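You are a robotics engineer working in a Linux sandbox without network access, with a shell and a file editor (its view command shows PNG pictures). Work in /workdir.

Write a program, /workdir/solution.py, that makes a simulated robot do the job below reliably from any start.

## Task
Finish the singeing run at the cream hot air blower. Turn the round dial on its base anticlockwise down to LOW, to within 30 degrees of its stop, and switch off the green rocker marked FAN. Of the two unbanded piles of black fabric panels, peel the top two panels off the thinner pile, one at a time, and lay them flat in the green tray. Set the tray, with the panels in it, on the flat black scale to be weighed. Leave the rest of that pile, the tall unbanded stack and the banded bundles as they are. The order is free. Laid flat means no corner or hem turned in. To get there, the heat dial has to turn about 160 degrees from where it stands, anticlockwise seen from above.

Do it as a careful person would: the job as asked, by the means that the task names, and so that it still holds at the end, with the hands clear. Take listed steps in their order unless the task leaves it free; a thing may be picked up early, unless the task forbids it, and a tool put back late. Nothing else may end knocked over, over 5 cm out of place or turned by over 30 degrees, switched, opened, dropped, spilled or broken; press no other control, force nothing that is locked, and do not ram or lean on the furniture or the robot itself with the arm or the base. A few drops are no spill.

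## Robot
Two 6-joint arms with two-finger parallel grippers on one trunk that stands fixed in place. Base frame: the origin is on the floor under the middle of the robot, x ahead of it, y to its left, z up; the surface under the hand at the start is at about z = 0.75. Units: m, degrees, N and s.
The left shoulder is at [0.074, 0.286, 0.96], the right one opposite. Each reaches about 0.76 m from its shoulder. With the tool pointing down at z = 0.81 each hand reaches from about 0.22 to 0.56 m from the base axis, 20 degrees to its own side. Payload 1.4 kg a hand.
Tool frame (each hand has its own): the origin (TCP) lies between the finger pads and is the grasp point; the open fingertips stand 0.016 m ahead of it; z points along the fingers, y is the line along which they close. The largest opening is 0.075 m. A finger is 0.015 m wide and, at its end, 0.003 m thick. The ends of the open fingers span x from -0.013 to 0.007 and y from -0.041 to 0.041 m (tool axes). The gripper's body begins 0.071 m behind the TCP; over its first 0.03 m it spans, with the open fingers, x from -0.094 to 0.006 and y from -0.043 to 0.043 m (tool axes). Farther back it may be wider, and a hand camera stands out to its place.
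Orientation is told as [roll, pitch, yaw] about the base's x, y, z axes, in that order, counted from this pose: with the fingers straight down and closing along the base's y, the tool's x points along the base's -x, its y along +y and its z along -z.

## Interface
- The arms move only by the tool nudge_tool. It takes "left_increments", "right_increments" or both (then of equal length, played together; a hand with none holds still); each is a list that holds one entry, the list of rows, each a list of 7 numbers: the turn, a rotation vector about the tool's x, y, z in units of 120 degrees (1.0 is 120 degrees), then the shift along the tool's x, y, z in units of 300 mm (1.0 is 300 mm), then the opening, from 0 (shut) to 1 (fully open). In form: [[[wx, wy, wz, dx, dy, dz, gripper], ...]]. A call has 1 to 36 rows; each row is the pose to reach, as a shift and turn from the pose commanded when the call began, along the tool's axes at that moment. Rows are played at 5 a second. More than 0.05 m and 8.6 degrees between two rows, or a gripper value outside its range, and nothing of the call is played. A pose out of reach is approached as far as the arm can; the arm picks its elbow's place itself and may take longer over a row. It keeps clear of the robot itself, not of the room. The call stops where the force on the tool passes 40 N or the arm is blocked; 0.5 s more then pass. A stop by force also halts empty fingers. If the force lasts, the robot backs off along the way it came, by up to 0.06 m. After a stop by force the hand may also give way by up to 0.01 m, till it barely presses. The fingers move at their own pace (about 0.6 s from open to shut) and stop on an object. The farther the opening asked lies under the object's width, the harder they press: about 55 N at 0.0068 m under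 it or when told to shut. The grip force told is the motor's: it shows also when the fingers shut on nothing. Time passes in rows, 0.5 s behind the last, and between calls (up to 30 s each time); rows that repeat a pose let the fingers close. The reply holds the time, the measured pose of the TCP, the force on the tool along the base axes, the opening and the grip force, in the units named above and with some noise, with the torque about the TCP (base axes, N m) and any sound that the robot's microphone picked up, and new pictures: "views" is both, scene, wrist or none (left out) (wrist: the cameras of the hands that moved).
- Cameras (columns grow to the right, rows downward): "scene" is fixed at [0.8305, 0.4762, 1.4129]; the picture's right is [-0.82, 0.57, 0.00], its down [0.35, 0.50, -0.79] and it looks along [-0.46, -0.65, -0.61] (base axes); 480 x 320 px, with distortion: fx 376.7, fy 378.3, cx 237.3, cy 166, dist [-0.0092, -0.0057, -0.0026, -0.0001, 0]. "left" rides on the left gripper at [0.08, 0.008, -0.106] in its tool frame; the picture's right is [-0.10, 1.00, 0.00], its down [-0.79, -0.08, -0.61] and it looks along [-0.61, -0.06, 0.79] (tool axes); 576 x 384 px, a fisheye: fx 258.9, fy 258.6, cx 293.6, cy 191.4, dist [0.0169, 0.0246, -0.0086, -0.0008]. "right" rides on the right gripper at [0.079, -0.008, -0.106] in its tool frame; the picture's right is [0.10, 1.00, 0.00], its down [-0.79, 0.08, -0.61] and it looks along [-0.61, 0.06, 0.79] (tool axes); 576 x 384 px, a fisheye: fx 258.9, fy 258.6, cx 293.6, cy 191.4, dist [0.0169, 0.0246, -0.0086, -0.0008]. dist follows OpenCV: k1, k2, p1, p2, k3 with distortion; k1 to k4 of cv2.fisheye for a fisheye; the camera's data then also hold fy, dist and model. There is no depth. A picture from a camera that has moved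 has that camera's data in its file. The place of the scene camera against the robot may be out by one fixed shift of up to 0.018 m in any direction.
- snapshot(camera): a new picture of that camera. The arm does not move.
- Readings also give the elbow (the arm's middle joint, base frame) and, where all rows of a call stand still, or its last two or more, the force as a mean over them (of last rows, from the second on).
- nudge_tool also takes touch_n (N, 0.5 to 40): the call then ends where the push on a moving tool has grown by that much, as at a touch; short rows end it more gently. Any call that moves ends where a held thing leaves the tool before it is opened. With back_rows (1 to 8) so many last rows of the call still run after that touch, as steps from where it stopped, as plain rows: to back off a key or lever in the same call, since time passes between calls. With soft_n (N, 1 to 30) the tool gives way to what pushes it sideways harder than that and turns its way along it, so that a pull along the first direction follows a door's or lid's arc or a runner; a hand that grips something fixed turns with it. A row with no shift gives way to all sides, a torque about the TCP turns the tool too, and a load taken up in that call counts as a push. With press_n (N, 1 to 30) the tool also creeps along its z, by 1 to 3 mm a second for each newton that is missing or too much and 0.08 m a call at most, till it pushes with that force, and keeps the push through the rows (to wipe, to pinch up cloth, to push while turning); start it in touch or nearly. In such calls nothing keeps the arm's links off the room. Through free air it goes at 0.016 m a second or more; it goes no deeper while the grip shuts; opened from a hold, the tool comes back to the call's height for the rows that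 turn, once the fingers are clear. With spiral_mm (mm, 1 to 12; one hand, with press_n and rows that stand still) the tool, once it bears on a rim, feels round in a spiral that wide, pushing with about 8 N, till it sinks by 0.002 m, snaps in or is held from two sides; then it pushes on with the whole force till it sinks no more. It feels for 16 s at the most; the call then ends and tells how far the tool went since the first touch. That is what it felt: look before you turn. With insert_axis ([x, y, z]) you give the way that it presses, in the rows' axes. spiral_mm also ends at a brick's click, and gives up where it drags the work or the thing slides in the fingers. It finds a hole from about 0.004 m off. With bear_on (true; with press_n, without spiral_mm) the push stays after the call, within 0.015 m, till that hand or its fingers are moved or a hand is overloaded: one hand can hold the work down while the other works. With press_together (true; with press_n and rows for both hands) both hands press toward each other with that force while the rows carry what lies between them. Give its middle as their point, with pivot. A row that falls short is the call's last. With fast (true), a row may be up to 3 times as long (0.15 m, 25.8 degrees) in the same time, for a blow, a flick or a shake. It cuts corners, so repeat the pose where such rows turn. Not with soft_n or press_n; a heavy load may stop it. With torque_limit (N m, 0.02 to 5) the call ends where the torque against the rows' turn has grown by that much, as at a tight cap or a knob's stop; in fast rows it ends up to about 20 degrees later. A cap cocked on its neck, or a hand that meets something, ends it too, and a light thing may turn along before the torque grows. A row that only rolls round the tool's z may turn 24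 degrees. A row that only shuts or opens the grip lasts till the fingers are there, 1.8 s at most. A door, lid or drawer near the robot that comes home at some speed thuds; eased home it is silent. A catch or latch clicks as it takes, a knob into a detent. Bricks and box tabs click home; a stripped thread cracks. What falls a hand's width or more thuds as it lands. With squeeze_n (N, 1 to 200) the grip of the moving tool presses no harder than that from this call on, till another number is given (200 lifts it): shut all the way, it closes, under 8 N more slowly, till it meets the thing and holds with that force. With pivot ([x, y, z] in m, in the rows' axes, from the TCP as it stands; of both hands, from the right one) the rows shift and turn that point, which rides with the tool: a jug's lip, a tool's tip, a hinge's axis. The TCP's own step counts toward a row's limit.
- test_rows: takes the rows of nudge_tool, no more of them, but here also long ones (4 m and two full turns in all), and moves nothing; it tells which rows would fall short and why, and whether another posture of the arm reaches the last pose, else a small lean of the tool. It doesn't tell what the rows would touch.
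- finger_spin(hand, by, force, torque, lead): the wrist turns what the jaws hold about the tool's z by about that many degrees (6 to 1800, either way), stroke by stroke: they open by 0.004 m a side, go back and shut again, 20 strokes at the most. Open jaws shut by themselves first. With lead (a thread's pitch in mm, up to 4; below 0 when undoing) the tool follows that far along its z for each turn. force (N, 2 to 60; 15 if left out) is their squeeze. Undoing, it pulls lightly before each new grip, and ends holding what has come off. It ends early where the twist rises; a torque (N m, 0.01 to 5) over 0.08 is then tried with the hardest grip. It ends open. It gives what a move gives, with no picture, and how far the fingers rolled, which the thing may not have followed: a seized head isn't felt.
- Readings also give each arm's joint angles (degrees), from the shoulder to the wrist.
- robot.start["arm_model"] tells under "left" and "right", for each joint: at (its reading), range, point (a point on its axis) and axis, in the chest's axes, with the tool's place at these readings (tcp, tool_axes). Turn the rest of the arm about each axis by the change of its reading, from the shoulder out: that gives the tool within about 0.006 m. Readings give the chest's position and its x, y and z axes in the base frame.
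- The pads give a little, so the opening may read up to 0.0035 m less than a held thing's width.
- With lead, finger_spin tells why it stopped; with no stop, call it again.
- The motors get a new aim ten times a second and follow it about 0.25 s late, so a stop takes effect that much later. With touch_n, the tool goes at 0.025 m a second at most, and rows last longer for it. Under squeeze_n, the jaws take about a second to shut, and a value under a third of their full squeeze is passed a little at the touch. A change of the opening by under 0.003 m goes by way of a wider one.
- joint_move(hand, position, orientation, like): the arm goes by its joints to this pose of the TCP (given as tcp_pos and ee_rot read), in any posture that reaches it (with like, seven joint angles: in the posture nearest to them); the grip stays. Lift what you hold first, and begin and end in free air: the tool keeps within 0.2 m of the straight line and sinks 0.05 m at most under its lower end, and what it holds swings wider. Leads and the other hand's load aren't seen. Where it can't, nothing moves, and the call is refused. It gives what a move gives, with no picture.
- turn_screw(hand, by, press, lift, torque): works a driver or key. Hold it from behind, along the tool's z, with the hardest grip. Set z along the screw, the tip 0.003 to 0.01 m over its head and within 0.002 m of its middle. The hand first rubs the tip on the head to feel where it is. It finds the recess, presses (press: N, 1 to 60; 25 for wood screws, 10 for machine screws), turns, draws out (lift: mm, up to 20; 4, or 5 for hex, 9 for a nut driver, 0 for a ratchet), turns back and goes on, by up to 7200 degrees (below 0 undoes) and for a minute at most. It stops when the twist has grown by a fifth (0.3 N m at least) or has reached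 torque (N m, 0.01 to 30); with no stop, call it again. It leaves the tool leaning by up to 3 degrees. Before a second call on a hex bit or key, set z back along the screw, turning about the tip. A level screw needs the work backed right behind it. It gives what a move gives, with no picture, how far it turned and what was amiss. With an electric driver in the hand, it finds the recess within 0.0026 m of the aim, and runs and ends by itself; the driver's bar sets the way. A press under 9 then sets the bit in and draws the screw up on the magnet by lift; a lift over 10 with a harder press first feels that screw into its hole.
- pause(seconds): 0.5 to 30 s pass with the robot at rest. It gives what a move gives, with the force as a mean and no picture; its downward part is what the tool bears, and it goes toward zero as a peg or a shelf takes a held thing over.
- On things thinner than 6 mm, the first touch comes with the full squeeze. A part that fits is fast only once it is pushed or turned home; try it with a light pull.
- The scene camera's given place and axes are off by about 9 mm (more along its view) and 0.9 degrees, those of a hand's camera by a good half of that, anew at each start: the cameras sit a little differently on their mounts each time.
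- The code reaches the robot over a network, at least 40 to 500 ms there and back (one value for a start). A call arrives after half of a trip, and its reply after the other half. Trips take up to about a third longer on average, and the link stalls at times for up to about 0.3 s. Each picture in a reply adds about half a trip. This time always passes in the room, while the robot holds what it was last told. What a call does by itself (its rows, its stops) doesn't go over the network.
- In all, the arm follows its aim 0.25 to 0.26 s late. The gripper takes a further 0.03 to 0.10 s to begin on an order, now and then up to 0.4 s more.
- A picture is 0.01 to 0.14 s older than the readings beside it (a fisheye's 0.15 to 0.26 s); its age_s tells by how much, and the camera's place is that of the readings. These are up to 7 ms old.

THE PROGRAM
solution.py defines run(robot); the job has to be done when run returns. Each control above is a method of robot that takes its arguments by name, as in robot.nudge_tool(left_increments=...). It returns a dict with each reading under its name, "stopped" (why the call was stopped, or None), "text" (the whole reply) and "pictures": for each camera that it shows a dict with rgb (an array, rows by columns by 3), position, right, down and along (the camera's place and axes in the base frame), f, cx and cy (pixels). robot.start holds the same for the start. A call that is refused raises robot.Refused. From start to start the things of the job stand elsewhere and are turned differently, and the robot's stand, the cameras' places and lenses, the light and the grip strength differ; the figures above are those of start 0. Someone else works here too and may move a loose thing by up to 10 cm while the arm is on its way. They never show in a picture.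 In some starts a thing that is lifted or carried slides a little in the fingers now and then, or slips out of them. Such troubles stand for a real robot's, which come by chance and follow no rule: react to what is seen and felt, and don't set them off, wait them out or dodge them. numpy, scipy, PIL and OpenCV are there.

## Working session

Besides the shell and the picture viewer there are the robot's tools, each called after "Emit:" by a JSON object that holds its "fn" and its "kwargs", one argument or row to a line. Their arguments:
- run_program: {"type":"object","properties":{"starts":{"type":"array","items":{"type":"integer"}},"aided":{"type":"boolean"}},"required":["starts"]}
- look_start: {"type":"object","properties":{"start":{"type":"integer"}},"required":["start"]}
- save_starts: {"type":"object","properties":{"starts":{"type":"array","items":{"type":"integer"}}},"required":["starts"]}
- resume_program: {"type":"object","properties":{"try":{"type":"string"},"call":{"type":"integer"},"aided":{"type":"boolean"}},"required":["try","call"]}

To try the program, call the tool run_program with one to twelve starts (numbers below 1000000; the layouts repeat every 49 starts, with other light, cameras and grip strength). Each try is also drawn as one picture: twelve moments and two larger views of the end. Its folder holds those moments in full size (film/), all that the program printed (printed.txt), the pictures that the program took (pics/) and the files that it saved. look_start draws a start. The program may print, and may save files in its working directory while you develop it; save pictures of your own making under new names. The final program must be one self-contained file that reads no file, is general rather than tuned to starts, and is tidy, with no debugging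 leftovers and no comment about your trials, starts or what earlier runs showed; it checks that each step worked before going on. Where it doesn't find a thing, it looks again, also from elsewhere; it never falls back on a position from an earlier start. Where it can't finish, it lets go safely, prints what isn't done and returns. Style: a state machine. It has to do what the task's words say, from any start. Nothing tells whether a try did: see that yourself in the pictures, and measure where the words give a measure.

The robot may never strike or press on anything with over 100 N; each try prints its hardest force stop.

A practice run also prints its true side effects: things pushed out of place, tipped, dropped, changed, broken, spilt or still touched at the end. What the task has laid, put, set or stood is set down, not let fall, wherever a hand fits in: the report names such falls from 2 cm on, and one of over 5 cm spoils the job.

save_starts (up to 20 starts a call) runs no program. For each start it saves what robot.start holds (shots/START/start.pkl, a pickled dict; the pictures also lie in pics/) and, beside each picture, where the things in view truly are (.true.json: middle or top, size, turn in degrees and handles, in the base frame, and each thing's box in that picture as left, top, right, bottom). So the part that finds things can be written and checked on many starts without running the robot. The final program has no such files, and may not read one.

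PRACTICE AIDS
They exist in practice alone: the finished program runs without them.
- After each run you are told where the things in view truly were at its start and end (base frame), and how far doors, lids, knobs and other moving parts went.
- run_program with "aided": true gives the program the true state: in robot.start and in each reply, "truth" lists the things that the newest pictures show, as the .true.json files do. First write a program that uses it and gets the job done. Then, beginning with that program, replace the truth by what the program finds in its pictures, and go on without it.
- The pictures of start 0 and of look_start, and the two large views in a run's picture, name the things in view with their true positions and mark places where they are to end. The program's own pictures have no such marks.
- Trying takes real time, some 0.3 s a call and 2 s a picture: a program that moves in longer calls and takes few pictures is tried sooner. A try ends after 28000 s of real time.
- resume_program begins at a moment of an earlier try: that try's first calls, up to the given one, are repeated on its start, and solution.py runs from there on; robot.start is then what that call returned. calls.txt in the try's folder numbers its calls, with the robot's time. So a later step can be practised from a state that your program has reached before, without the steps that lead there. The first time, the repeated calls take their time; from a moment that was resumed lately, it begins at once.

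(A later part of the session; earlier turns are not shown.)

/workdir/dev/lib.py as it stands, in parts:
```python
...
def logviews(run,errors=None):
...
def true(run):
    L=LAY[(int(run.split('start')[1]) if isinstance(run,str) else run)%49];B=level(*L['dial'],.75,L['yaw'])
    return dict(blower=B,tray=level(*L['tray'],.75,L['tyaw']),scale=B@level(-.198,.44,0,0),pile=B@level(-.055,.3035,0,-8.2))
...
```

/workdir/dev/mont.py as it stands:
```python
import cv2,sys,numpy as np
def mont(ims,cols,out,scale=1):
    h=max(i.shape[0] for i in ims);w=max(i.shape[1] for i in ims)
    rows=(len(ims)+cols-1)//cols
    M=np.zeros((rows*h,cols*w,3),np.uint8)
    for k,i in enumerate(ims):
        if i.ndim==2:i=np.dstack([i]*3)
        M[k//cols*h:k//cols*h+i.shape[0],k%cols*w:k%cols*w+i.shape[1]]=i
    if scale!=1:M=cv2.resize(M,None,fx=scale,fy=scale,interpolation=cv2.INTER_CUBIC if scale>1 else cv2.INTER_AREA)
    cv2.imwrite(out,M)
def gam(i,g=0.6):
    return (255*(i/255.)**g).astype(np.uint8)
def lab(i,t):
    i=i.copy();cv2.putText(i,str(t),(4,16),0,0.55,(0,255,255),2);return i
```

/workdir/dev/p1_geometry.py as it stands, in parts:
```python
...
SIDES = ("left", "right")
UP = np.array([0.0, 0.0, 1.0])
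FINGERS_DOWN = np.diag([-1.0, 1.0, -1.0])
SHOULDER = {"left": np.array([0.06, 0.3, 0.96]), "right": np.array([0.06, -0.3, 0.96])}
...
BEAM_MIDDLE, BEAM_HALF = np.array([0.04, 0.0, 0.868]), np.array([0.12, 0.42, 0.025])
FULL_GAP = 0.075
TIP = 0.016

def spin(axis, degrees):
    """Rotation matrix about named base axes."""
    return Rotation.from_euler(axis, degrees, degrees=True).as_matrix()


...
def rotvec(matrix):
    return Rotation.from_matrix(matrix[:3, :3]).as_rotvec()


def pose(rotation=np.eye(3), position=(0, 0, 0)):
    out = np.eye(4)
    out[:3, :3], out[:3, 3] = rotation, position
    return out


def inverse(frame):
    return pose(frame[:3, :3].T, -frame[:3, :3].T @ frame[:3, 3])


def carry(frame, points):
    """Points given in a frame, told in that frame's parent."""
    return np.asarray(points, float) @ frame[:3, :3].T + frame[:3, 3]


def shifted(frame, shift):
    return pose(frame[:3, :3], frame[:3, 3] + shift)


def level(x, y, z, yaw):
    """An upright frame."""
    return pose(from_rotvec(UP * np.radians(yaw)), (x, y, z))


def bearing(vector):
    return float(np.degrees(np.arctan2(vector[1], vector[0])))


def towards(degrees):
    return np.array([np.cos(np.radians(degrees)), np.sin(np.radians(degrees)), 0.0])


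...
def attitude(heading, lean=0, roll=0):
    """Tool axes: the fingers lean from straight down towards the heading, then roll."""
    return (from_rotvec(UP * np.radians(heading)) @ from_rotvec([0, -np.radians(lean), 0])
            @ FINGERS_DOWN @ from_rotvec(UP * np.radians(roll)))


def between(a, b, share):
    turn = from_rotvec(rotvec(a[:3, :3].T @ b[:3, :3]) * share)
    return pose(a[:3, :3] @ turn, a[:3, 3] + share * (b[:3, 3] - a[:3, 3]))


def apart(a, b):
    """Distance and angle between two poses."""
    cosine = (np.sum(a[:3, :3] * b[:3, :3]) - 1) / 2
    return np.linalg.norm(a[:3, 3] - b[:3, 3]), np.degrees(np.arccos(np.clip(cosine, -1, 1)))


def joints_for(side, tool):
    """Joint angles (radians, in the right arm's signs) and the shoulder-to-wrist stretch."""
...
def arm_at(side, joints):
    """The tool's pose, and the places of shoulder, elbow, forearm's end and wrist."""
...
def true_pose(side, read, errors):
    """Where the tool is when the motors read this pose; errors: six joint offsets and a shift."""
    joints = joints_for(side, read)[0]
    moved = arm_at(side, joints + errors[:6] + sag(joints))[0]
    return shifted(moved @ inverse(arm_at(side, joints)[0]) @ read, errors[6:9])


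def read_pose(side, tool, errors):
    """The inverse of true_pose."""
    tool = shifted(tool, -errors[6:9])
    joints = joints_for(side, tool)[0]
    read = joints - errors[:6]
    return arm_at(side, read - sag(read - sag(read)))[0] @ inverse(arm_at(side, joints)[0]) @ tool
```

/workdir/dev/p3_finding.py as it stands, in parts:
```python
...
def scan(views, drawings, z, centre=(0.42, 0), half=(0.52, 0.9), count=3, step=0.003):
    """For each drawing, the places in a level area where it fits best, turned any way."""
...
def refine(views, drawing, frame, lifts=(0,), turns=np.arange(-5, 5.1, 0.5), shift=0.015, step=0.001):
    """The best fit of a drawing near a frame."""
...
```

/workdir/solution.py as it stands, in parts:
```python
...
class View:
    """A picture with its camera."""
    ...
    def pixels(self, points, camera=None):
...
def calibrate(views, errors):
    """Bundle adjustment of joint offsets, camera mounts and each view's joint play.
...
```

```bash
cd /workdir/dev; cat > p4_planning.py <<'E'


# ----------------------------------------------------------------------------
# Reach, and keeping clear of things
# ----------------------------------------------------------------------------

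JOINT_LIMITS = np.radians([[-140, -60, 5, -84, 20, -112], [140, 115, 160, 84, 160, 112]])
LONGEST_STRETCH = 0.505
HAND_CAMERA = np.array([0.08, 0.0, -0.106])
CLEAR_SIGHT = np.array([-0.26, 0.0, 0.966])

# Balls (x, y, z, radius in the tool's axes) that cover a finger, and the rest of the hand.
FINGER_BALLS = np.array([(0, 0, 0.011, 0.005), (-0.003, 0, -0.004, 0.006), (-0.002, 0, -0.03, 0.007),
                         (-0.022, 0, -0.025, 0.007), (-0.045, 0, -0.05, 0.008)])
HAND_BALLS = np.array([(x, y, -0.085, 0.014) for x in (-0.08, -0.056, -0.032, -0.008) for y in (-0.032, 0, 0.032)]
                      + [(-0.044, 0, -0.125, 0.038), (0.088, 0, -0.116, 0.026), (0.04, 0, -0.13, 0.016)])


def box(frame, middle, half):
    return inverse(frame @ pose(position=middle)), np.array(half)


def cylinder(frame, one_end, other_end, radius):
    a, b = carry(frame, [one_end, other_end])
    axes = np.linalg.svd([b - a])[2].T
    return inverse(pose(axes, (a + b) / 2)), np.array([np.linalg.norm(b - a) / 2, radius])


def distances(points, solids):
    """From each point to the nearest of the boxes and cylinders."""
    nearest = np.full(len(points), 1.0)
    for to_local, half in solids:
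        local = np.abs(carry(to_local, points))
        if len(half) == 2:
            local = np.column_stack([local[:, 0], np.hypot(local[:, 1], local[:, 2])])
        beyond = local - half
        nearest = np.minimum(nearest, np.linalg.norm(np.maximum(beyond, 0), axis=1) + np.minimum(beyond.max(axis=1), 0))
    return nearest


TRUNK = [box(pose(), BEAM_MIDDLE, BEAM_HALF), cylinder(pose(), (0, 0, 0.85), (0, 0, 1.8), 0.03)] + [
    cylinder(pose(position=shoulder), -0.07 * UP, 0.05 * UP, 0.06) for shoulder in SHOULDER.values()]


def blower_solids(plate):
    """Base, dial, motor, flange and head, from the frame of the control plate."""
    return [box(plate, (0.025, -0.078, -0.018), (0.085, 0.133, 0.017)),
            cylinder(plate, (0, 0, 0), (0, 0, 0.02), 0.015),
            cylinder(plate, (-0.036, -0.118, 0.071), (0.06, -0.118, 0.071), 0.053),
            cylinder(plate, (0.055, -0.118, 0.071), (0.14, -0.118, 0.071), 0.075),
            cylinder(plate, (0.18, -0.21, 0.258), (0.056, 0.08, 0.208), 0.045)]


def tray_solids(rim):
    return [box(rim, (sign * x, sign * y, -0.035), (dx, dy, 0.035))
            for sign in (-1, 1) for x, y, dx, dy in ((0.1285, 0, 0.0015, 0.085), (0, 0.0835, 0.13, 0.0015))]


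def reaches(side, tool, errors):
    joints, stretch = joints_for(side, shifted(tool, -errors[6:9]))
    joints = joints - errors[:6]
    return stretch < LONGEST_STRETCH and np.all((JOINT_LIMITS[0] < joints) & (joints < JOINT_LIMITS[1]))


def arm_balls(side, tool, gap):
    """Balls that cover the arm and hand; the fingers are left out if the gap is None."""
    balls = np.vstack([HAND_BALLS] + [FINGER_BALLS + [0, sign * (gap / 2 + 0.002), 0, 0]
                                      for sign in (-1, 1) if gap is not None])
    balls[:, :3] = carry(tool, balls[:, :3])
    _, elbow, forearm, wrist = arm_at(side, joints_for(side, tool)[0])[1]
    return np.vstack([balls] + [np.r_[point, 0.042] for point in (*np.linspace(elbow, forearm, 6), wrist)])


def clearance(side, tools, gap, solids):
    balls = np.vstack([arm_balls(side, tool, gap) for tool in tools])
    return np.min(distances(balls[:, :3], solids) - balls[:, 3])


def straight(start, targets, pace=0.03):
    """Poses along straight lines, no more than the pace apart."""
    tools = [start]
    for target in targets:
        begin = tools[-1]
        distance, angle = apart(begin, target)
        rows = max(1, int(np.ceil(max(distance / pace, angle / min(8, 400 * pace)))))
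        tools += [between(begin, target, (row + 1) / rows) for row in range(rows)]
    return tools[1:]


def arc(side, start, target):
    """Poses along the way on which all joints turn evenly."""
    a, b = joints_for(side, start)[0], joints_for(side, target)[0]
    rows = 2
    while True:
        tools = [arm_at(side, a + (b - a) * row / rows)[0] for row in range(rows + 1)]
        excess = np.max(np.array([apart(*pair) for pair in zip(tools, tools[1:])]) / (0.035, 7.5))
        if excess < 1:
            return tools[1:]
        rows = int(rows * excess) + 1


def perch(side, swing, distance=0.3, height=1.0, turn=0, lean=15, roll=0):
    """A pose in free air, told from the shoulder."""
    place = SHOULDER[side] * [1, 1, 0] + distance * towards(swing) + height * UP
    return pose(attitude(swing + turn, lean, roll), place)


def route(side, start, target, gap, solids):
    """The simplest way between two poses that keeps as clear of the solids as its ends do, or None."""
    def drawn_in(tool, lift):
        return shifted(tool, lift * UP - 0.07 * towards(bearing(tool[:3, 3] - SHOULDER[side])))

    def perched(tool):
        joints = np.degrees(joints_for(side, tool)[0])
        return perch(side, joints[0], roll=joints[5] / 2)

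    wanted = min(0.025, clearance(side, [start, target], gap, solids) - 0.004)
    leave, arrive = ([[], [drawn_in(tool, 0.07)], [drawn_in(tool, 0.01)], [perched(tool)],
                      [drawn_in(tool, 0.03), perched(tool)], [shifted(tool, 0.08 * UP), perched(tool)]]
                     for tool in (start, target))
    for first, second in sorted(itertools.product(leave, arrive), key=lambda pair: len(pair[0] + pair[1])):
        stops = [start, *first, *second[::-1], target]
        if all(joints_for(side, stop)[1] < LONGEST_STRETCH for stop in stops[1:-1]):
            tools = [tool for pair in zip(stops, stops[1:]) for tool in arc(side, *pair)]
            if clearance(side, tools, gap, solids) > wanted:
                return tools
    return None


def vantages(point, distance, from_side):
    """(side, pose) from which a hand's camera shows a point, the steepest views first.

    from_side tilts the wanted view towards that bearing.
    """
    wanted = -UP if from_side is None else -0.85 * UP - 0.53 * towards(from_side)
    options = []
    for side, turn, lean, roll in itertools.product(SIDES, range(-90, 91, 30), range(-15, 56, 10), range(-90, 91, 45)):
        axes = attitude(bearing(point - SHOULDER[side]) + turn, lean, roll)
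        cost = np.degrees(np.linalg.norm(axes @ CLEAR_SIGHT - wanted)) + 0.1 * abs(turn) + 0.1 * abs(roll)
        options.append((cost, side, pose(axes, point - axes @ (distance * CLEAR_SIGHT + HAND_CAMERA))))
    return [option[1:] for option in sorted(options, key=lambda option: option[0])]
E
cat > p5_rig.py <<'E'


# ----------------------------------------------------------------------------
# Moving the hands
# ----------------------------------------------------------------------------

class Rig:
    """The robot's hands and cameras, worked in true (calibrated) poses."""

    def __init__(self, robot):
        self.robot = robot
        self.last = robot.start
        self.errors = {side: np.zeros(15) for side in SIDES}
        self.aim = {side: self.read(side) for side in SIDES}
        self.opening = {side: min(FULL_GAP, self.gap(side)) for side in SIDES}

    def read(self, side):
        return pose(spin("xyz", self.last[side + "_ee_rot"]) @ FINGERS_DOWN, self.last[side + "_tcp_pos"])

    def tool(self, side):
        """Where the tool is."""
        return true_pose(side, self.read(side), self.errors[side])

    def aimed(self, side):
        """Where the tool was last told to be."""
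        return true_pose(side, self.aim[side], self.errors[side])

    def gap(self, side):
        return self.last[side + "_finger_gap"]

    def play(self, paths, **options):
        """Play each hand's list of (pose, finger gap). Returns whether it got through."""
        for first in range(0, max(map(len, paths.values())), 36):
            rows = {}
            for side, path in paths.items():
                origin, steps = inverse(self.aim[side]), []
                for tool, gap in path[first:first + 36]:
                    self.aim[side], self.opening[side] = read_pose(side, tool, self.errors[side]), gap
                    step = origin @ self.aim[side]
                    steps.append(np.r_[np.degrees(rotvec(step)) / 120, step[:3, 3] / 0.3,
                                       np.clip(gap / FULL_GAP, 0, 1)].tolist())
                rows[side + "_increments"] = [steps]
            self.last = self.robot.nudge_tool(**rows, **options)
            halted = [side for side in paths if self.last["stopped"] or side + " hand out of reach" in self.last["text"]]
            self.aim.update({side: self.read(side) for side in halted})
            if halted:
                return False
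        return True

    def follow(self, side, tools, gap=None, **options):
        return self.play({side: [(tool, self.opening[side] if gap is None else gap) for tool in tools]}, **options)

    def move(self, side, *targets, gap=None, pace=0.03, **options):
        """Go in straight lines through the targets."""
        return self.follow(side, straight(self.aimed(side), targets, pace), gap, **options)

    def step(self, side, shift, **options):
        return self.move(side, shifted(self.aimed(side), shift), **options)

    def swing(self, targets):
        """Go by the joints, with open fingers, to each hand's target."""
        arcs = {side: arc(side, self.aimed(side), target) for side, target in targets.items()}
        rows = max(map(len, arcs.values()))
        return self.play({side: [(tool, FULL_GAP) for tool in tools + tools[-1:] * (rows - len(tools))]
                          for side, tools in arcs.items()})

    def grip(self, side, gap, squeeze=200, rows=3):
        return self.follow(side, [self.aimed(side)] * rows, gap, squeeze_n=squeeze)

    def settle(self, side, target, within=0.0015):
        """Take out what the soft joints leave between the tool and its target; returns the extra shift."""
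        for _ in range(4):
            miss = target[:3, 3] - self.tool(side)[:3, 3]
            if np.linalg.norm(miss) < within or apart(self.aimed(side), target)[0] > 0.025:
                break
            self.step(side, miss)
        return self.aimed(side)[:3, 3] - target[:3, 3]

    def look(self, side):
        self.last = self.robot.pause(seconds=0.5)
        return View(self.robot.snapshot(camera=side)["pictures"][side], side, self.read(side), self.errors[side])
E
cat > p7_bench.py <<'E'


# ----------------------------------------------------------------------------
# The workbench: what is known of it, and moving about and looking on it
# ----------------------------------------------------------------------------

# The calibration sweep, high above the table: (swing, distance, height, turn, lean, roll).
SWEEP = ((-35, 0.30, 1.08, 0, 18, 0), (-28, 0.42, 1.12, 35, 38, -40), (-18, 0.25, 1.10, -40, 30, 20),
         (-10, 0.42, 1.08, 0, 24, 60), (0, 0.30, 1.14, 0, 45, 0), (10, 0.42, 1.08, 0, 24, -60),
         (18, 0.25, 1.10, 40, 30, -20), (28, 0.42, 1.12, -35, 38, 40), (35, 0.30, 1.08, 0, 18, 0))
PARKED = {"left": perch("left", 45, 0.26, 1.08, lean=20), "right": perch("right", -45, 0.26, 1.08, lean=20)}

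# Each thing's drawing, the height of that face above what it stands on, and the least score that counts.
THINGS = {"blower": (PLATE, 0.035, 0.72), "scale": (SCALE, 0.018, 0.65), "tray": (TRAY, 0.07, 0.72)}


class Stuck(Exception):
    """A step cannot go on as things stand."""


class Bench:
    def __init__(self, rig):
        self.rig = rig
        self.table = TABLE_HEIGHT
        self.views = []
        self.places = {}
        self.stacks = []

    def solids(self, without=None):
        shapes = {"blower": blower_solids, "tray": tray_solids,
                  "scale": lambda top: [box(top, (0, 0, -0.009), (0.11, 0.085, 0.009))]}
        return (TRUNK + [box(pose(), (0, 0, self.table - 0.1), (2, 2, 0.1))]
                + [box(top, (0, -0.005, -0.05), (0.088, 0.056, 0.05)) for top in self.stacks]
                + [solid for name, shape in shapes.items() if name in self.places and name != without
                   for solid in shape(self.places[name])])

    def allows(self, side, tools, gap, margin, without=None):
        """Whether an arm reaches all these poses and keeps the margin from everything."""
        return (all(reaches(side, tool, self.rig.errors[side]) for tool in tools)
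                and clearance(side, tools, gap, self.solids(without)) > margin)

    def go(self, side, target, gap=None):
        """Take a hand to a pose in free air, with the other one out of its way."""
        other = SIDES[side == "left"]
        if apart(self.rig.aimed(other), PARKED[other])[0] > 0.04:
            self._travel(other, PARKED[other], FULL_GAP)
        self._travel(side, target, self.rig.opening[side] if gap is None else gap)

    def _travel(self, side, target, gap):
        tools = route(side, self.rig.aimed(side), target, gap, self.solids())
        if tools is None or not self.rig.follow(side, tools, gap):
            raise Stuck(f"the {side} hand did not get through")

    def look_at(self, point, distance, from_side=None):
        for side, tool in vantages(point, distance, from_side):
            sight_line = np.linspace(carry(tool, HAND_CAMERA), point, 12)[:-3]
            if self.allows(side, [tool], FULL_GAP, 0.025) and distances(sight_line, self.solids()).min() > 0.015:
                self.go(side, tool, FULL_GAP)
                return self.rig.look(side)
        raise Stuck("no hand can look there")

    def sweep(self, offset):
        """Look round from high up, and calibrate both arms by the pictures. Returns whether that worked."""
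        for side in SIDES:
            start = self.rig.aimed(side)[:3, 3]
            out = (start - SHOULDER[side]) * [1, 1, 0]
            if start[2] < 1.0:
                self.rig.step(side, max(0, 0.25 / np.linalg.norm(out) - 1) * out + 0.03 * UP)
                self.rig.step(side, (0.97 - start[2]) * UP)
        for swing, *rest in SWEEP:
            self.rig.swing({side: perch(side, swing + offset, *rest) for side in SIDES})
            self.views += [self.rig.look(side) for side in SIDES]
        agreeing, cloud = calibrate(self.views, self.rig.errors)
        return min(agreeing.values()) > 250 and len(cloud) > 100
E
sed -i 's/^TIP = 0.016/TIP = 0.016\nTABLE_HEIGHT = 0.75/' p1_geometry.py
cat > devtail.py <<'E'


# ---- development only ----
import pickle as _pk, sys as _sys
np.set_printoptions(precision=4, suppress=True, linewidth=220)


class Logged:
    def __init__(self, robot):
        self._r = robot; self.start = robot.start; self.Refused = robot.Refused
        self.log = [('start', {}, robot.start)]
        self.truth = robot.start.get('truth')

    def __getattr__(self, name):
        f = getattr(self._r, name)
        def call(**kw):
            r = f(**kw); self.log.append((name, kw, r)); self.truth = r.get('truth', self.truth)
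            odd = {k: v for k, v in r.items() if v and (k in ('stopped', 'sound') or 'reach' in k or 'hear' in k or 'sound' in k)}
            if odd: print('      #', len(self.log) - 1, str(odd)[:260])
            return r
        return call

    def save(self):
        _pk.dump(self.log, open('log.pkl', 'wb'))

    def thing(self, name):
        return [t for t in self.truth or [] if t['name'] == name]


def say(g, s, tag=''):
    L = g.last; E = g.tool(s)
    print(f"{tag} #{len(g.robot.log) - 1} p={E[:3, 3]} err={((E[:3, 3] - g.aimed(s)[:3, 3]) * 1000).round(1)} "
          f"F={L[s + '_force']} gap={L[s + '_finger_gap']} g={L[s + '_grasp_force']}", 'dq', np.degrees(joints_for(s, g.read(s))[0] - joints_for(s, g.aim[s])[0]).round(1))


def panels(r, n=3):
    for t in sorted(r.thing('black quarter panel'), key=lambda t: -t['top_z'])[:n]:
        print('     ', t['centre'], 'top', t['top_z'], 'open', t['lies_open'], 'cz', [c[2] for c in t['own_corners']])
E
cat > ex7.py <<'E'
def run(robot):
    r = Logged(robot); g = Rig(r); b = Bench(g)
    _sys.stdout = open('out.txt', 'w')
    try: job(r, g, b)
    finally: r.save(); _sys.stdout.flush()
def job(r, g, b):
    print(b.sweep(0)); _pk.dump(g.errors, open('errors.pkl', 'wb'))
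    for name, (D, h, least) in THINGS.items():
        f = refine(b.views, D, scan(b.views, [D], b.table + h)[0][0].frame)
        if f.score > least: b.places[name] = f.frame
    P = b.places['blower']
    b.stacks = [P @ level(.07, .158, .03, 0)]
    V = [b.look_at(carry(P, (.04, 0, 0)), .22, d) for d in (None, bearing(P[:3, 0]) + 110)]
    P = b.places['blower'] = refine(V, PLATE, P).frame
    print(P[:3, 3], r.thing('heat dial')[0]['pivot'], [v.camera[:3, 3] for v in V])
    knob = carry(P, (0, 0, .012)); PADS = np.array([-.002, 0, .007])
    def holding(h, lean, lift=0):
        R = attitude(h, lean); return pose(R, knob - R @ PADS - lift * R[:, 2])
    def plans():
        for span, lean, s in itertools.product((80, 54, 40), range(10, 50, 5), SIDES):
            for off in sorted(range(-60, 61, 10), key=abs):
                h = bearing(knob - SHOULDER[s]) + off + np.linspace(-span / 2, span / 2, 5)
                if b.allows(s, [holding(k, lean, u) for k in h for u in (0, .035)], None, .012): yield s, lean, h[0], span
    s, lean, h0, span = next(plans()); print(s, lean, h0, span)
    b.go(s, holding(h0, lean, .035), .055); say(g, s, 'hover'); o = b.rig.settle(s, holding(h0, lean, .035)); g.look(s)
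    g.move(s, shifted(holding(h0, lean), o), pace=.012)
    for k in range(round(160 / span)):
        say(g, s, 'down'); o = g.settle(s, holding(h0, lean)); say(g, s, 'settled')
        g.grip(s, 0, 20); say(g, s, 'grip')
        if k == 0: g.look(s)
        g.follow(s, [shifted(holding(h, lean), o) for h in np.linspace(h0, h0 + span, span // 5)]); say(g, s, 'turned'); print(r.thing('heat dial')[0]['now'], g.last[s + '_ft_torque'])
        g.grip(s, .055, rows=1)
        if k < round(160 / span) - 1: g.follow(s, [shifted(holding(h, lean), o) for h in np.linspace(h0 + span, h0, span // 6)])
    g.move(s, shifted(holding(h0 + span, lean, .035), o)); print(r.thing('heat dial')[0]['now'])
    V = [b.look_at(carry(P, (.04, 0, 0)), .22, d) for d in (None,)]
    spot = carry(P, (.086, .024, .008))
    def pressing(h, lean, lift=0):
        R = attitude(h, lean); return pose(R, spot - R[:, 2] * TIP + lift * UP)
    def plans():
        for lean, s in itertools.product(range(10, 56, 3), SIDES):
            for off in sorted(range(-40, 41, 10), key=abs):
                h = bearing(spot - SHOULDER[s]) + off
                if b.allows(s, [pressing(h, lean, u) for u in (-.005, .025)], None, .012): yield s, lean, h
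    s, lean, h = next(plans()); print(s, lean, h)
    b.go(s, pressing(h, lean, .025), FULL_GAP); g.look(s); g.grip(s, 0, rows=1)
    g.move(s, pressing(h, lean, .01), pace=.008); g.settle(s, pressing(h, lean, .01)); say(g, s, 'hover'); g.look(s)
    for k in range(7):
        g.step(s, -UP * .005); say(g, s, 'press'); print(r.thing('fan switch')[0]['now'])
    g.move(s, pressing(h, lean, .03), pace=.012); g.grip(s, FULL_GAP, rows=1); g.look(s)
    V = [b.look_at(carry(P, (.04, 0, 0)), .22, d) for d in (None, bearing(P[:3, 0]) + 110)]
    print(r.test_rows(left_increments=[[[0, 0, 0, 1, 0, 0, 1]]]))
E
cat p[1-9]_*.py devtail.py ex7.py > ../solution.py; python3 -c "import ast;ast.parse(open('../solution.py').read())"
```

```text
(no output)
```

Emit:
{"fn": "run_program", "kwargs": {
  "starts": [15,0],
  "aided": true
}}

```text
start 15: the program crashed; ended at 117 s after 81 calls; force stops 1, the hardest at 40 N; side effects: none; picture: runs/012_start15/film.png
truly, at the start (base frame, m): heat dial middle [0.303, -0.571, 0.797], turned to 60.0 degrees (shut -110.0, open 110.0); black quarter panel middle [0.531, -0.386, 0.767], its own corners [[0.512, -0.293, 0.767], [0.445, -0.343, 0.767], [0.551, -0.479, 0.767], [0.583, -0.419, 0.767]], 100% lying open; done tray top [0.316, -0.279, 0.754], turned -26.0 degrees; black quarter panel middle [0.533, -0.39, 0.765], its own corners [[0.505, -0.298, 0.765], [0.443, -0.355, 0.765], [0.562, -0.48, 0.765], [0.588, -0.417, 0.765]], 100% lying open; green tray middle [0.316, -0.279, 0.785], turned -26.0 degrees; kitchen scale pan top [0.486, -0.133, 0.768], turned -135.0 degrees; fan switch middle [0.386, -0.621, 0.788], turned to 12.0 degrees (shut -12.0, open 12.0); kitchen scale tare button middle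 [0.374, -0.098, 0.769], slid to -0.0 (shut 0.0, open 0.002); black collar panel middle [0.469, -0.515, 0.814], its own corners [[0.45, -0.416, 0.813], [0.376, -0.474, 0.813], [0.466, -0.593, 0.814], [0.54, -0.533, 0.814]], 100% lying open; black collar panel middle [0.469, -0.514, 0.81], its own corners [[0.443, -0.417, 0.81], [0.374, -0.481, 0.81], [0.471, -0.593, 0.81], [0.542, -0.528, 0.81]], 100% lying open; black collar panel middle [0.468, -0.514, 0.799], its own corners [[0.448, -0.415, 0.799], [0.375, -0.474, 0.799], [0.466, -0.592, 0.799], [0.54, -0.532, 0.799]], 100% lying open; black collar panel middle [0.47, -0.515, 0.812], its own corners [[0.444, -0.418, 0.812], [0.375, -0.482, 0.812], [0.474, -0.593, 0.812], [0.543, -0.528, 0.812]], 100% lying open; black collar panel middle [0.47, -0.515, 0.808], its own corners [[0.451, -0.416, 0.808], [0.377, -0.475, 0.808], [0.468, -0.593, 0.808], [0.542, -0.533, 0.808]], 100% lying open; black collar panel middle [0.469, -0.516, 0.805], its own corners [[0.446, -0.418, 0.804], [0.375, -0.479, 0.804], [0.47, -0.594, 0.805], [0.542, -0.532, 0.805]], 100% lying open; black collar panel middle [0.469, -0.514, 0.797], its own corners [[0.444, -0.417, 0.797], [0.375, -0.48, 0.797], [0.472, -0.592, 0.797], [0.542, -0.528, 0.797]], 100% lying open; black collar panel middle [0.47, -0.515, 0.803], its own corners [[0.446, -0.418, 0.803], [0.376, -0.48, 0.803], [0.472, -0.593, 0.803], [0.543, -0.53, 0.803]], 100% lying open
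truly, at the end (base frame, m): heat dial middle [0.303, -0.571, 0.797], turned to -74.3 degrees (shut -110.0, open 110.0); black quarter panel middle [0.531, -0.386, 0.767], its own corners [[0.512, -0.293, 0.767], [0.445, -0.343, 0.767], [0.551, -0.479, 0.767], [0.583, -0.419, 0.767]], 100% lying open; done tray top [0.316, -0.279, 0.754], turned -26.0 degrees; black quarter panel middle [0.533, -0.39, 0.765], its own corners [[0.505, -0.298, 0.765], [0.443, -0.355, 0.765], [0.562, -0.48, 0.765], [0.588, -0.417, 0.765]], 100% lying open; green tray middle [0.316, -0.279, 0.785], turned -26.0 degrees; kitchen scale pan top [0.486, -0.133, 0.768], turned -135.0 degrees; fan switch middle [0.387, -0.621, 0.788], turned to 12.0 degrees (shut -12.0, open 12.0); hot air blower middle [0.293, -0.673, 0.91], turned -135.0 degrees; heater switch middle [0.353, -0.653, 0.788], turned to -12.0 degrees (shut -12.0, open 12.0); black collar panel middle [0.469, -0.515, 0.814], its own corners [[0.45, -0.416, 0.813], [0.376, -0.474, 0.813], [0.466, -0.593, 0.814], [0.54, -0.533, 0.814]], 100% lying open; black collar panel middle [0.469, -0.514, 0.81], its own corners [[0.443, -0.417, 0.81], [0.374, -0.481, 0.81], [0.471, -0.593, 0.81], [0.542, -0.528, 0.81]], 100% lying open; black collar panel middle [0.47, -0.515, 0.812], its own corners [[0.444, -0.418, 0.812], [0.375, -0.482, 0.812], [0.474, -0.593, 0.812], [0.543, -0.528, 0.812]], 100% lying open; black collar panel middle [0.47, -0.515, 0.808], its own corners [[0.451, -0.416, 0.808], [0.377, -0.475, 0.808], [0.468, -0.593, 0.808], [0.542, -0.533, 0.808]], 100% lying open; black collar panel middle [0.469, -0.516, 0.805], its own corners [[0.446, -0.418, 0.804], [0.375, -0.479, 0.804], [0.47, -0.594, 0.805], [0.542, -0.532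, 0.805]], 100% lying open; black collar panel middle [0.471, -0.516, 0.806], its own corners [[0.454, -0.417, 0.806], [0.38, -0.474, 0.806], [0.467, -0.594, 0.806], [0.542, -0.536, 0.806]], 100% lying open; black collar panel middle [0.47, -0.516, 0.801], its own corners [[0.448, -0.418, 0.801], [0.376, -0.478, 0.801], [0.469, -0.594, 0.801], [0.542, -0.533, 0.801]], 100% lying open
truly, parts that move: heat dial turns from -110 (shut) to 110 (open) degrees: 60 at the start, -74.3 to 60 on the way, -74.3 at the end; fan switch turns from -12 (shut) to 12 (open) degrees: 12 at the start, 12 to 12 on the way, 12 at the end; kitchen scale tare button slides from 0 (shut) to 2 (open) mm: -0 at the start, -0 to -0 on the way, -0 at the end; blower head turns from -12 (shut) to 20 (open) degrees: 0.1 at the start, 0.1 to 0.1 on the way, 0.1 at the end; heater switch turns from -12 (shut) to 12 (open) degrees: -12 at the start, -12 to -12 on the way, -12 at the end
Traceback (most recent call last):
  File "solution.py", line 824, in run
    try: job(r, g, b)
         ~~~^^^^^^^^^
  File "solution.py", line 864, in job
    s, lean, h = next(plans()); print(s, lean, h)
                 ~~~~^^^^^^^^^
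StopIteration

start 0: the program crashed; ended at 147 s after 79 calls; force stops 0; side effects: blower head was changed; picture: runs/012_start0/film.png
truly, at the start (base frame, m): heat dial middle [0.618, -0.29, 0.797], turned to 60.0 degrees (shut -110.0, open 110.0); black quarter panel middle [0.649, 0.002, 0.767], its own corners [[0.569, 0.055, 0.767], [0.557, -0.028, 0.767], [0.728, -0.049, 0.767], [0.709, 0.016, 0.767]], 100% lying open; done tray top [0.4, -0.248, 0.754], turned -4.0 degrees; black quarter panel middle [0.652, 0.001, 0.765], its own corners [[0.568, 0.046, 0.765], [0.564, -0.038, 0.765], [0.737, -0.042, 0.765], [0.711, 0.021, 0.765]], 100% lying open; green tray middle [0.4, -0.248, 0.785], turned -4.0 degrees; kitchen scale pan top [0.438, 0.15, 0.768], turned -90.0 degrees; fan switch middle [0.712, -0.266, 0.788], turned to 12.0 degrees (shut -12.0, open 12.0); kitchen scale tare button middle [0.334, 0.095, 0.769], slid to -0.0 (shut 0.0, open 0.002); kitchen scale middle [0.42, 0.15, 0.759], turned -90.0 degrees; banded black bundle middle [0.65, 0.147, 0.788], turned -90.0 degrees
truly, at the end (base frame, m): heat dial middle [0.623, -0.287, 0.797], turned to -99.0 degrees (shut -110.0, open 110.0); black quarter panel middle [0.649, 0.002, 0.767], its own corners [[0.569, 0.055, 0.767], [0.557, -0.028, 0.767], [0.728, -0.049, 0.767], [0.709, 0.016, 0.767]], 100% lying open; done tray top [0.4, -0.248, 0.754], turned -4.0 degrees; black quarter panel middle [0.652, 0.001, 0.765], its own corners [[0.568, 0.046, 0.765], [0.564, -0.038, 0.765], [0.737, -0.042, 0.765], [0.711, 0.021, 0.765]], 100% lying open; green tray middle [0.4, -0.248, 0.785], turned -4.0 degrees; kitchen scale pan top [0.438, 0.15, 0.768], turned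 -90.0 degrees; fan switch middle [0.718, -0.265, 0.788], turned to 12.0 degrees (shut -12.0, open 12.0); heater switch middle [0.716, -0.311, 0.788], turned to -12.0 degrees (shut -12.0, open 12.0); hot air blower middle [0.686, -0.367, 0.91], turned -91.0 degrees; black collar panel middle [0.695, -0.133, 0.814], its own corners [[0.612, -0.076, 0.813], [0.601, -0.17, 0.813], [0.748, -0.19, 0.814], [0.759, -0.095, 0.814]], 100% lying open; black collar panel middle [0.695, -0.132, 0.81], its own corners [[0.609, -0.082, 0.81], [0.604, -0.175, 0.81], [0.752, -0.186, 0.81], [0.757, -0.091, 0.81]], 100% lying open; black collar panel middle [0.697, -0.132, 0.812], its own corners [[0.61, -0.082, 0.812], [0.606, -0.176, 0.812], [0.754, -0.185, 0.812], [0.758, -0.09, 0.812]], 100% lying open; black collar panel middle [0.696, -0.132, 0.808], its own corners [[0.613, -0.076, 0.808], [0.603, -0.169, 0.808], [0.75, -0.189, 0.808], [0.76, -0.094, 0.808]], 100% lying open; black collar panel middle [0.697, -0.133, 0.805], its own corners [[0.611, -0.08, 0.804], [0.604, -0.174, 0.804], [0.752, -0.188, 0.805], [0.759, -0.093, 0.805]], 100% lying open; black collar panel middle [0.698, -0.132, 0.806], its own corners [[0.616, -0.074, 0.806], [0.603, -0.167, 0.806], [0.75, -0.19, 0.806], [0.762, -0.096, 0.806]], 100% lying open; black collar panel middle [0.697, -0.132, 0.803], its own corners [[0.611, -0.08, 0.803], [0.605, -0.174, 0.803], [0.753, -0.186, 0.803], [0.759, -0.091, 0.803]], 100% lying open
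truly, parts that move: heat dial turns from -110 (shut) to 110 (open) degrees: 60 at the start, -99 to 60 on the way, -99 at the end; fan switch turns from -12 (shut) to 12 (open) degrees: 12 at the start, 12 to 12 on the way, 12 at the end; kitchen scale tare button slides from 0 (shut) to 2 (open) mm: -0 at the start, -0 to -0 on the way, -0 at the end; blower head turns from -12 (shut) to 20 (open) degrees: 0.1 at the start, 0.1 to 0.1 on the way, 0.1 at the end; heater switch turns from -12 (shut) to 12 (open) degrees: -12 at the start, -12 to -12 on the way, -12 at the end
Traceback (most recent call last):
  File "solution.py", line 824, in run
    try: job(r, g, b)
         ~~~^^^^^^^^^
  File "solution.py", line 864, in job
    s, lean, h = next(plans()); print(s, lean, h)
                 ~~~~^^^^^^^^^
StopIteration
```

```bash
cd /workdir/runs; cut -c1-230 012_start15/out.txt 012_start0/out.txt
```

```text
True
[ 0.3043 -0.5761  0.785 ] [0.303, -0.571, 0.785] [array([ 0.3074, -0.4986,  0.9812]), array([ 0.3075, -0.4986,  0.9812])]
right 25 -75.4981857675372 54
hover #57 p=[ 0.2972 -0.5559  0.8348] err=[-2.2  1.2  0.6] F=[-3.5, 2.6, 1.0] gap=0.0548 g=0.1 dq [-0.3 -0.4  0.2  0.4 -0.2  0.4]
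      # 64 {'stopped': 'stopped in row 3 (right hand): the force on the tool passed its limit at 40 N (the readings are from after the stop); the commanded pose is now the measured one'}
down #64 p=[ 0.2844 -0.551   0.8152] err=[0. 0. 0.] F=[-1.9, 0.9, 0.4] gap=0.0548 g=0.0 dq [0. 0. 0. 0. 0. 0.]
settled #64 p=[ 0.2844 -0.551   0.8152] err=[0. 0. 0.] F=[-1.9, 0.9, 0.4] gap=0.0548 g=0.0 dq [0. 0. 0. 0. 0. 0.]
grip #65 p=[ 0.289  -0.5461  0.8148] err=[ 4.6  5.  -0.4] F=[-3.1, 2.5, 1.8] gap=0.0001 g=0.3 dq [ 0.1  0.  -0.1  0.3 -2.   0.6]
turned #68 p=[ 0.2795 -0.5509  0.8134] err=[-1.6  3.  -1.9] F=[-2.3, 4.7, 0.7] gap=0.0001 g=0.0 dq [ 0.5 -0.   0.4  0.   1.1  1.1]
37.7 [-0.04, -0.01, -0.09]
down #70 p=[ 0.2899 -0.5564  0.8161] err=[ 5.5 -5.4  0.9] F=[-3.4, 1.4, 0.6] gap=0.0554 g=0.1 dq [-0.2  0.2 -0.  -1.9 -0.4  0.1]
settled #70 p=[ 0.2899 -0.5564  0.8161] err=[ 5.5 -5.4  0.9] F=[-3.4, 1.4, 0.6] gap=0.0554 g=0.1 dq [-0.2  0.2 -0.  -1.9 -0.4  0.1]
      # 71 {'stopped': 'stopped in row 2 (right hand): the held thing left the tool; the commanded pose is now the measured one'}
grip #71 p=[ 0.2928 -0.5546  0.8226] err=[0. 0. 0.] F=[-0.7, -0.5, 0.4] gap=0.0001 g=13.5 dq [0. 0. 0. 0. 0. 0.]
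turned #72 p=[ 0.2861 -0.5568  0.8216] err=[ 4.9 -2.9  6.3] F=[-0.6, 4.3, 2.4] gap=0.0001 g=13.5 dq [ 0.4 -1.1  0.1 -0.9  0.3  0.6]
-11.1 [-0.1, -0.02, -0.04]
down #74 p=[ 0.2839 -0.551   0.8155] err=[-0.5 -0.   0.3] F=[-0.8, 0.7, 0.0] gap=0.0554 g=0.0 dq [-0.2 -0.3  0.4 -0.5 -0.4 -0.2]
settled #74 p=[ 0.2839 -0.551   0.8155] err=[-0.5 -0.   0.3] F=[-0.8, 0.7, 0.0] gap=0.0554 g=0.0 dq [-0.2 -0.3  0.4 -0.5 -0.4 -0.2]
grip #75 p=[ 0.288  -0.5467  0.8153] err=[3.6 4.4 0.1] F=[-1.7, 2.1, 2.0] gap=0.0 g=0.4 dq [ 0.3 -0.2  0.2 -0.  -1.3  0.1]
turned #76 p=[ 0.2809 -0.5511  0.8153] err=[-0.3  2.8  0.1] F=[-2.9, 2.5, -0.9] gap=0.0 g=0.1 dq [ 0.4 -0.4  0.5 -0.1  0.3  0.2]
-49.7 [-0.02, -0.09, 0.02]
-74.3
True
[ 0.619 -0.291  0.785] [0.618, -0.29, 0.785] [array([ 0.5458, -0.3517,  0.9706]), array([ 0.5274, -0.1769,  0.9323])]
right 25 -36.079340877149995 54
hover #53 p=[ 0.6041 -0.2825  0.8391] err=[ 0.9 -3.   4.9] F=[-13.0, -1.4, -0.2] gap=0.0549 g=0.1 dq [-0.2 -0.9  0.7 -0.5  0.3  0.1]
down #60 p=[ 0.6058 -0.2873  0.8102] err=[-10.   -0.4  11. ] F=[-14.7, -0.5, 1.7] gap=0.0549 g=0.0 dq [ 0.1 -1.9  0.9  2.6  0.4  0.1]
settled #62 p=[ 0.6094 -0.2886  0.8125] err=[-24.   -1.2  28.9] F=[-18.9, 3.0, 9.5] gap=0.0546 g=0.1 dq [ 0.1 -3.8  0.1  8.3  0.3  0.1]
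grip #63 p=[ 0.6238 -0.2904  0.8068] err=[-9.5 -3.1 23.2] F=[-4.7, 0.3, 7.9] gap=0.0299 g=16.1 dq [ 0.  -2.1 -1.4  5.4  1.  -0. ]
turned #66 p=[ 0.6237 -0.2889  0.7984] err=[-9.   2.8 14.8] F=[-14.9, 2.4, 5.8] gap=0.0295 g=17.4 dq [ 1.2 -2.3  0.6  3.   2.9 -0.1]
7.6 [-0.2, 0.73, -0.14]
down #68 p=[ 0.652  -0.2751  0.8124] err=[18.7 12.2 28.8] F=[-11.4, 0.4, 3.9] gap=0.0541 g=0.0 dq [-0.6 -2.6 -0.4 -2.7 -6.6 -4. ]
settled #68 p=[ 0.652  -0.2751  0.8124] err=[18.7 12.2 28.8] F=[-11.4, 0.4, 3.9] gap=0.0541 g=0.0 dq [-0.6 -2.6 -0.4 -2.7 -6.6 -4. ]
grip #69 p=[ 0.6384 -0.2965  0.8074] err=[ 5.1 -9.1 23.8] F=[-0.9, -2.0, 5.9] gap=0.0001 g=37.3 dq [-0.7 -2.5 -0.2  0.7  0.7  0.2]
turned #70 p=[ 0.636  -0.2767  0.8019] err=[ 3.4 15.  18.4] F=[-4.3, 2.7, 2.8] gap=0.0001 g=37.3 dq [ 1.7 -2.2  0.3  0.2  0.5  0.1]
-66.5 [-0.08, 0.76, -0.07]
down #72 p=[ 0.6294 -0.281   0.8004] err=[-4.   6.4 16.8] F=[-5.3, 0.6, 3.1] gap=0.0546 g=0.0 dq [ 0.4 -2.5  0.9  1.3 -1.6 -2.8]
settled #72 p=[ 0.6294 -0.281   0.8004] err=[-4.   6.4 16.8] F=[-5.3, 0.6, 3.1] gap=0.0546 g=0.0 dq [ 0.4 -2.5  0.9  1.3 -1.6 -2.8]
grip #73 p=[ 0.6278 -0.2918  0.7976] err=[-5.5 -4.4 14. ] F=[5.8, 0.7, 5.8] gap=0.0295 g=16.4 dq [ 0.1 -1.4 -0.4  2.8  1.7 -0.8]
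turned #74 p=[ 0.628  -0.2869  0.7968] err=[-4.6  4.7 13.2] F=[-11.2, 1.6, 2.6] gap=0.0295 g=16.5 dq [ 0.4 -1.7  0.2  2.1 -0.1  0.3]
-99.0 [-0.24, -0.12, -0.1]
-99.0
```

View /workdir/runs/012_start0/film.png

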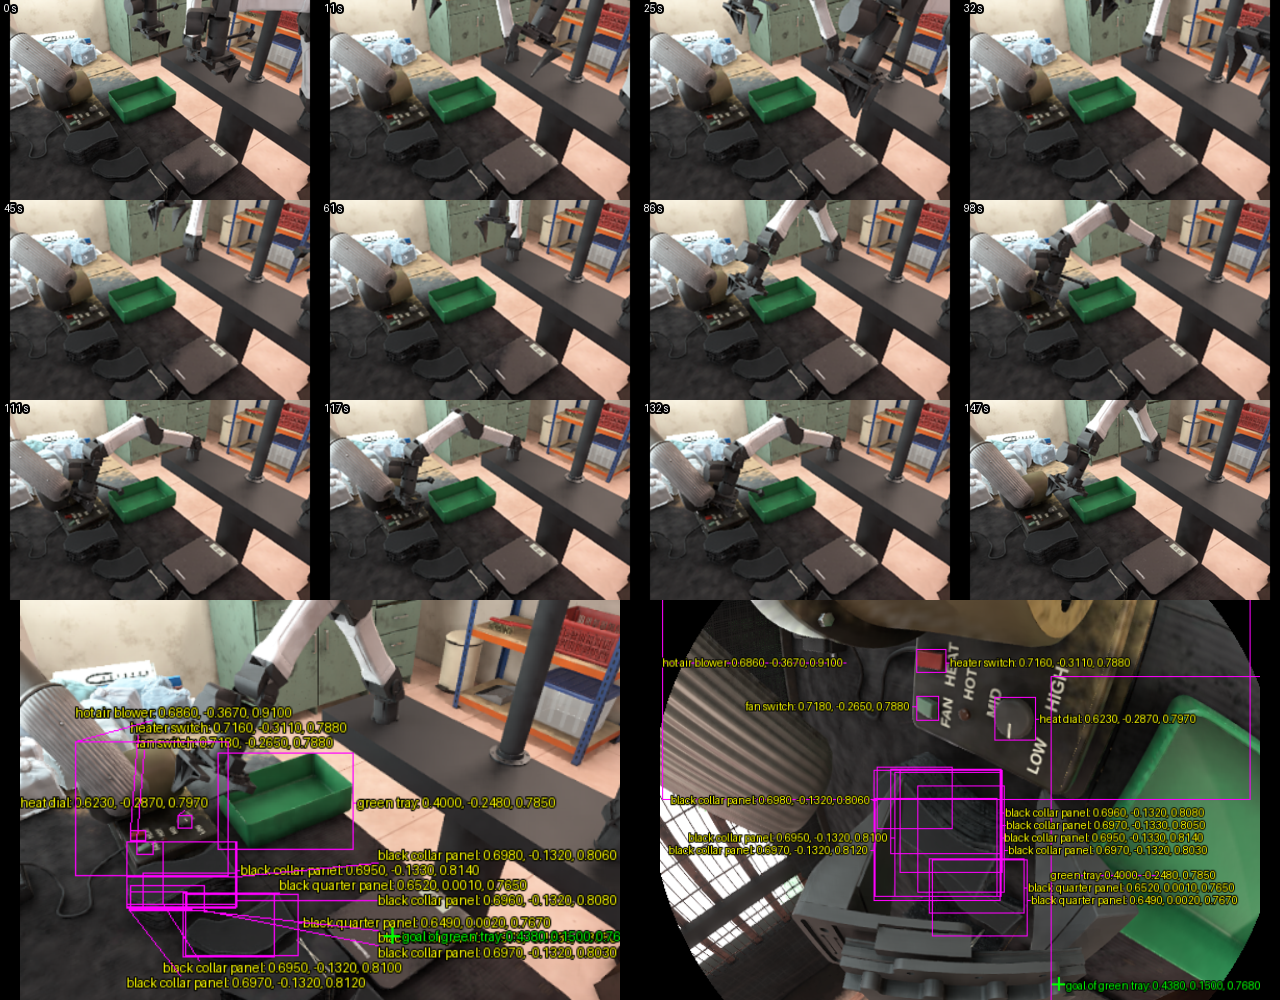

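```bash
cd /workdir/dev; cat >> lib.py <<'E'
def wire(v,im,solids,k=1,col=(0,0,255)):
    for inv,h in solids:
        F=inverse(inv)
        if len(h)==2:
            a=np.linspace(0,2*np.pi,40);Ls=[np.c_[0*a+x,h[1]*np.cos(a),h[1]*np.sin(a)] for x in np.linspace(-h[0],h[0],2 if h[0]<.06 else 5)]
        else:
            C=np.array(list(itertools.product((-1,1),repeat=3)))*h;Ls=[np.linspace(p,q,15) for p,q in itertools.combinations(C,2) if (p!=q).sum()==1]
        for l in Ls:cv2.polylines(im,[np.int32(v.pixels(carry(F,l))*k)],False,col)
    return im
def pic(v,k=1,g=.6):return cv2.resize(gam(v.rgb[...,::-1],g),None,fx=k,fy=k,interpolation=cv2.INTER_CUBIC)
def runviews(run):return logviews(run,pickle.load(open(f'/workdir/runs/{run}/errors.pkl','rb')))
E
cat > t8.py <<'E'
from lib import *
V=runviews('012_start0');P=true(0)['blower']@level(0,0,.035,0)
mont([wire(v,pic(v),blower_solids(P)) for v in [V[k] for k in (1,3,7,11,18,19)]],3,'/workdir/view/a.png')
E
python3 t8.py; sed -n 44,50p ../runs/012_start0/calls.txt
cat > ex8.py <<'E'
def run(robot):
    r = Logged(robot); r.start = r.pause(seconds=.5); g = Rig(r)
    g.errors = _pk.load(open('/workdir/runs/012_start0/errors.pkl', 'rb')); _pk.dump(g.errors, open('errors.pkl', 'wb'))
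    g.swing({'left': PARKED['left'], 'right': pose(attitude(20, 10), (.38, -.14, .9))})
    for roll in (0, 90, -50):
        g.swing({'left': pose(attitude(-85, 65), (.38, .04, 1.04)), 'right': pose(attitude(0, 10, roll), (.38, -.14, .9))}); g.look('left')
    r.save()
E
cat p[1-9]_*.py devtail.py ex8.py > ../solution.py
```

```text
44 64.8 s pause
45 65.3 s snapshot
46 81.1 s nudge_tool
47 84.5 s nudge_tool
48 85.9 s pause
49 86.3 s snapshot
50 92.5 s nudge_tool
```

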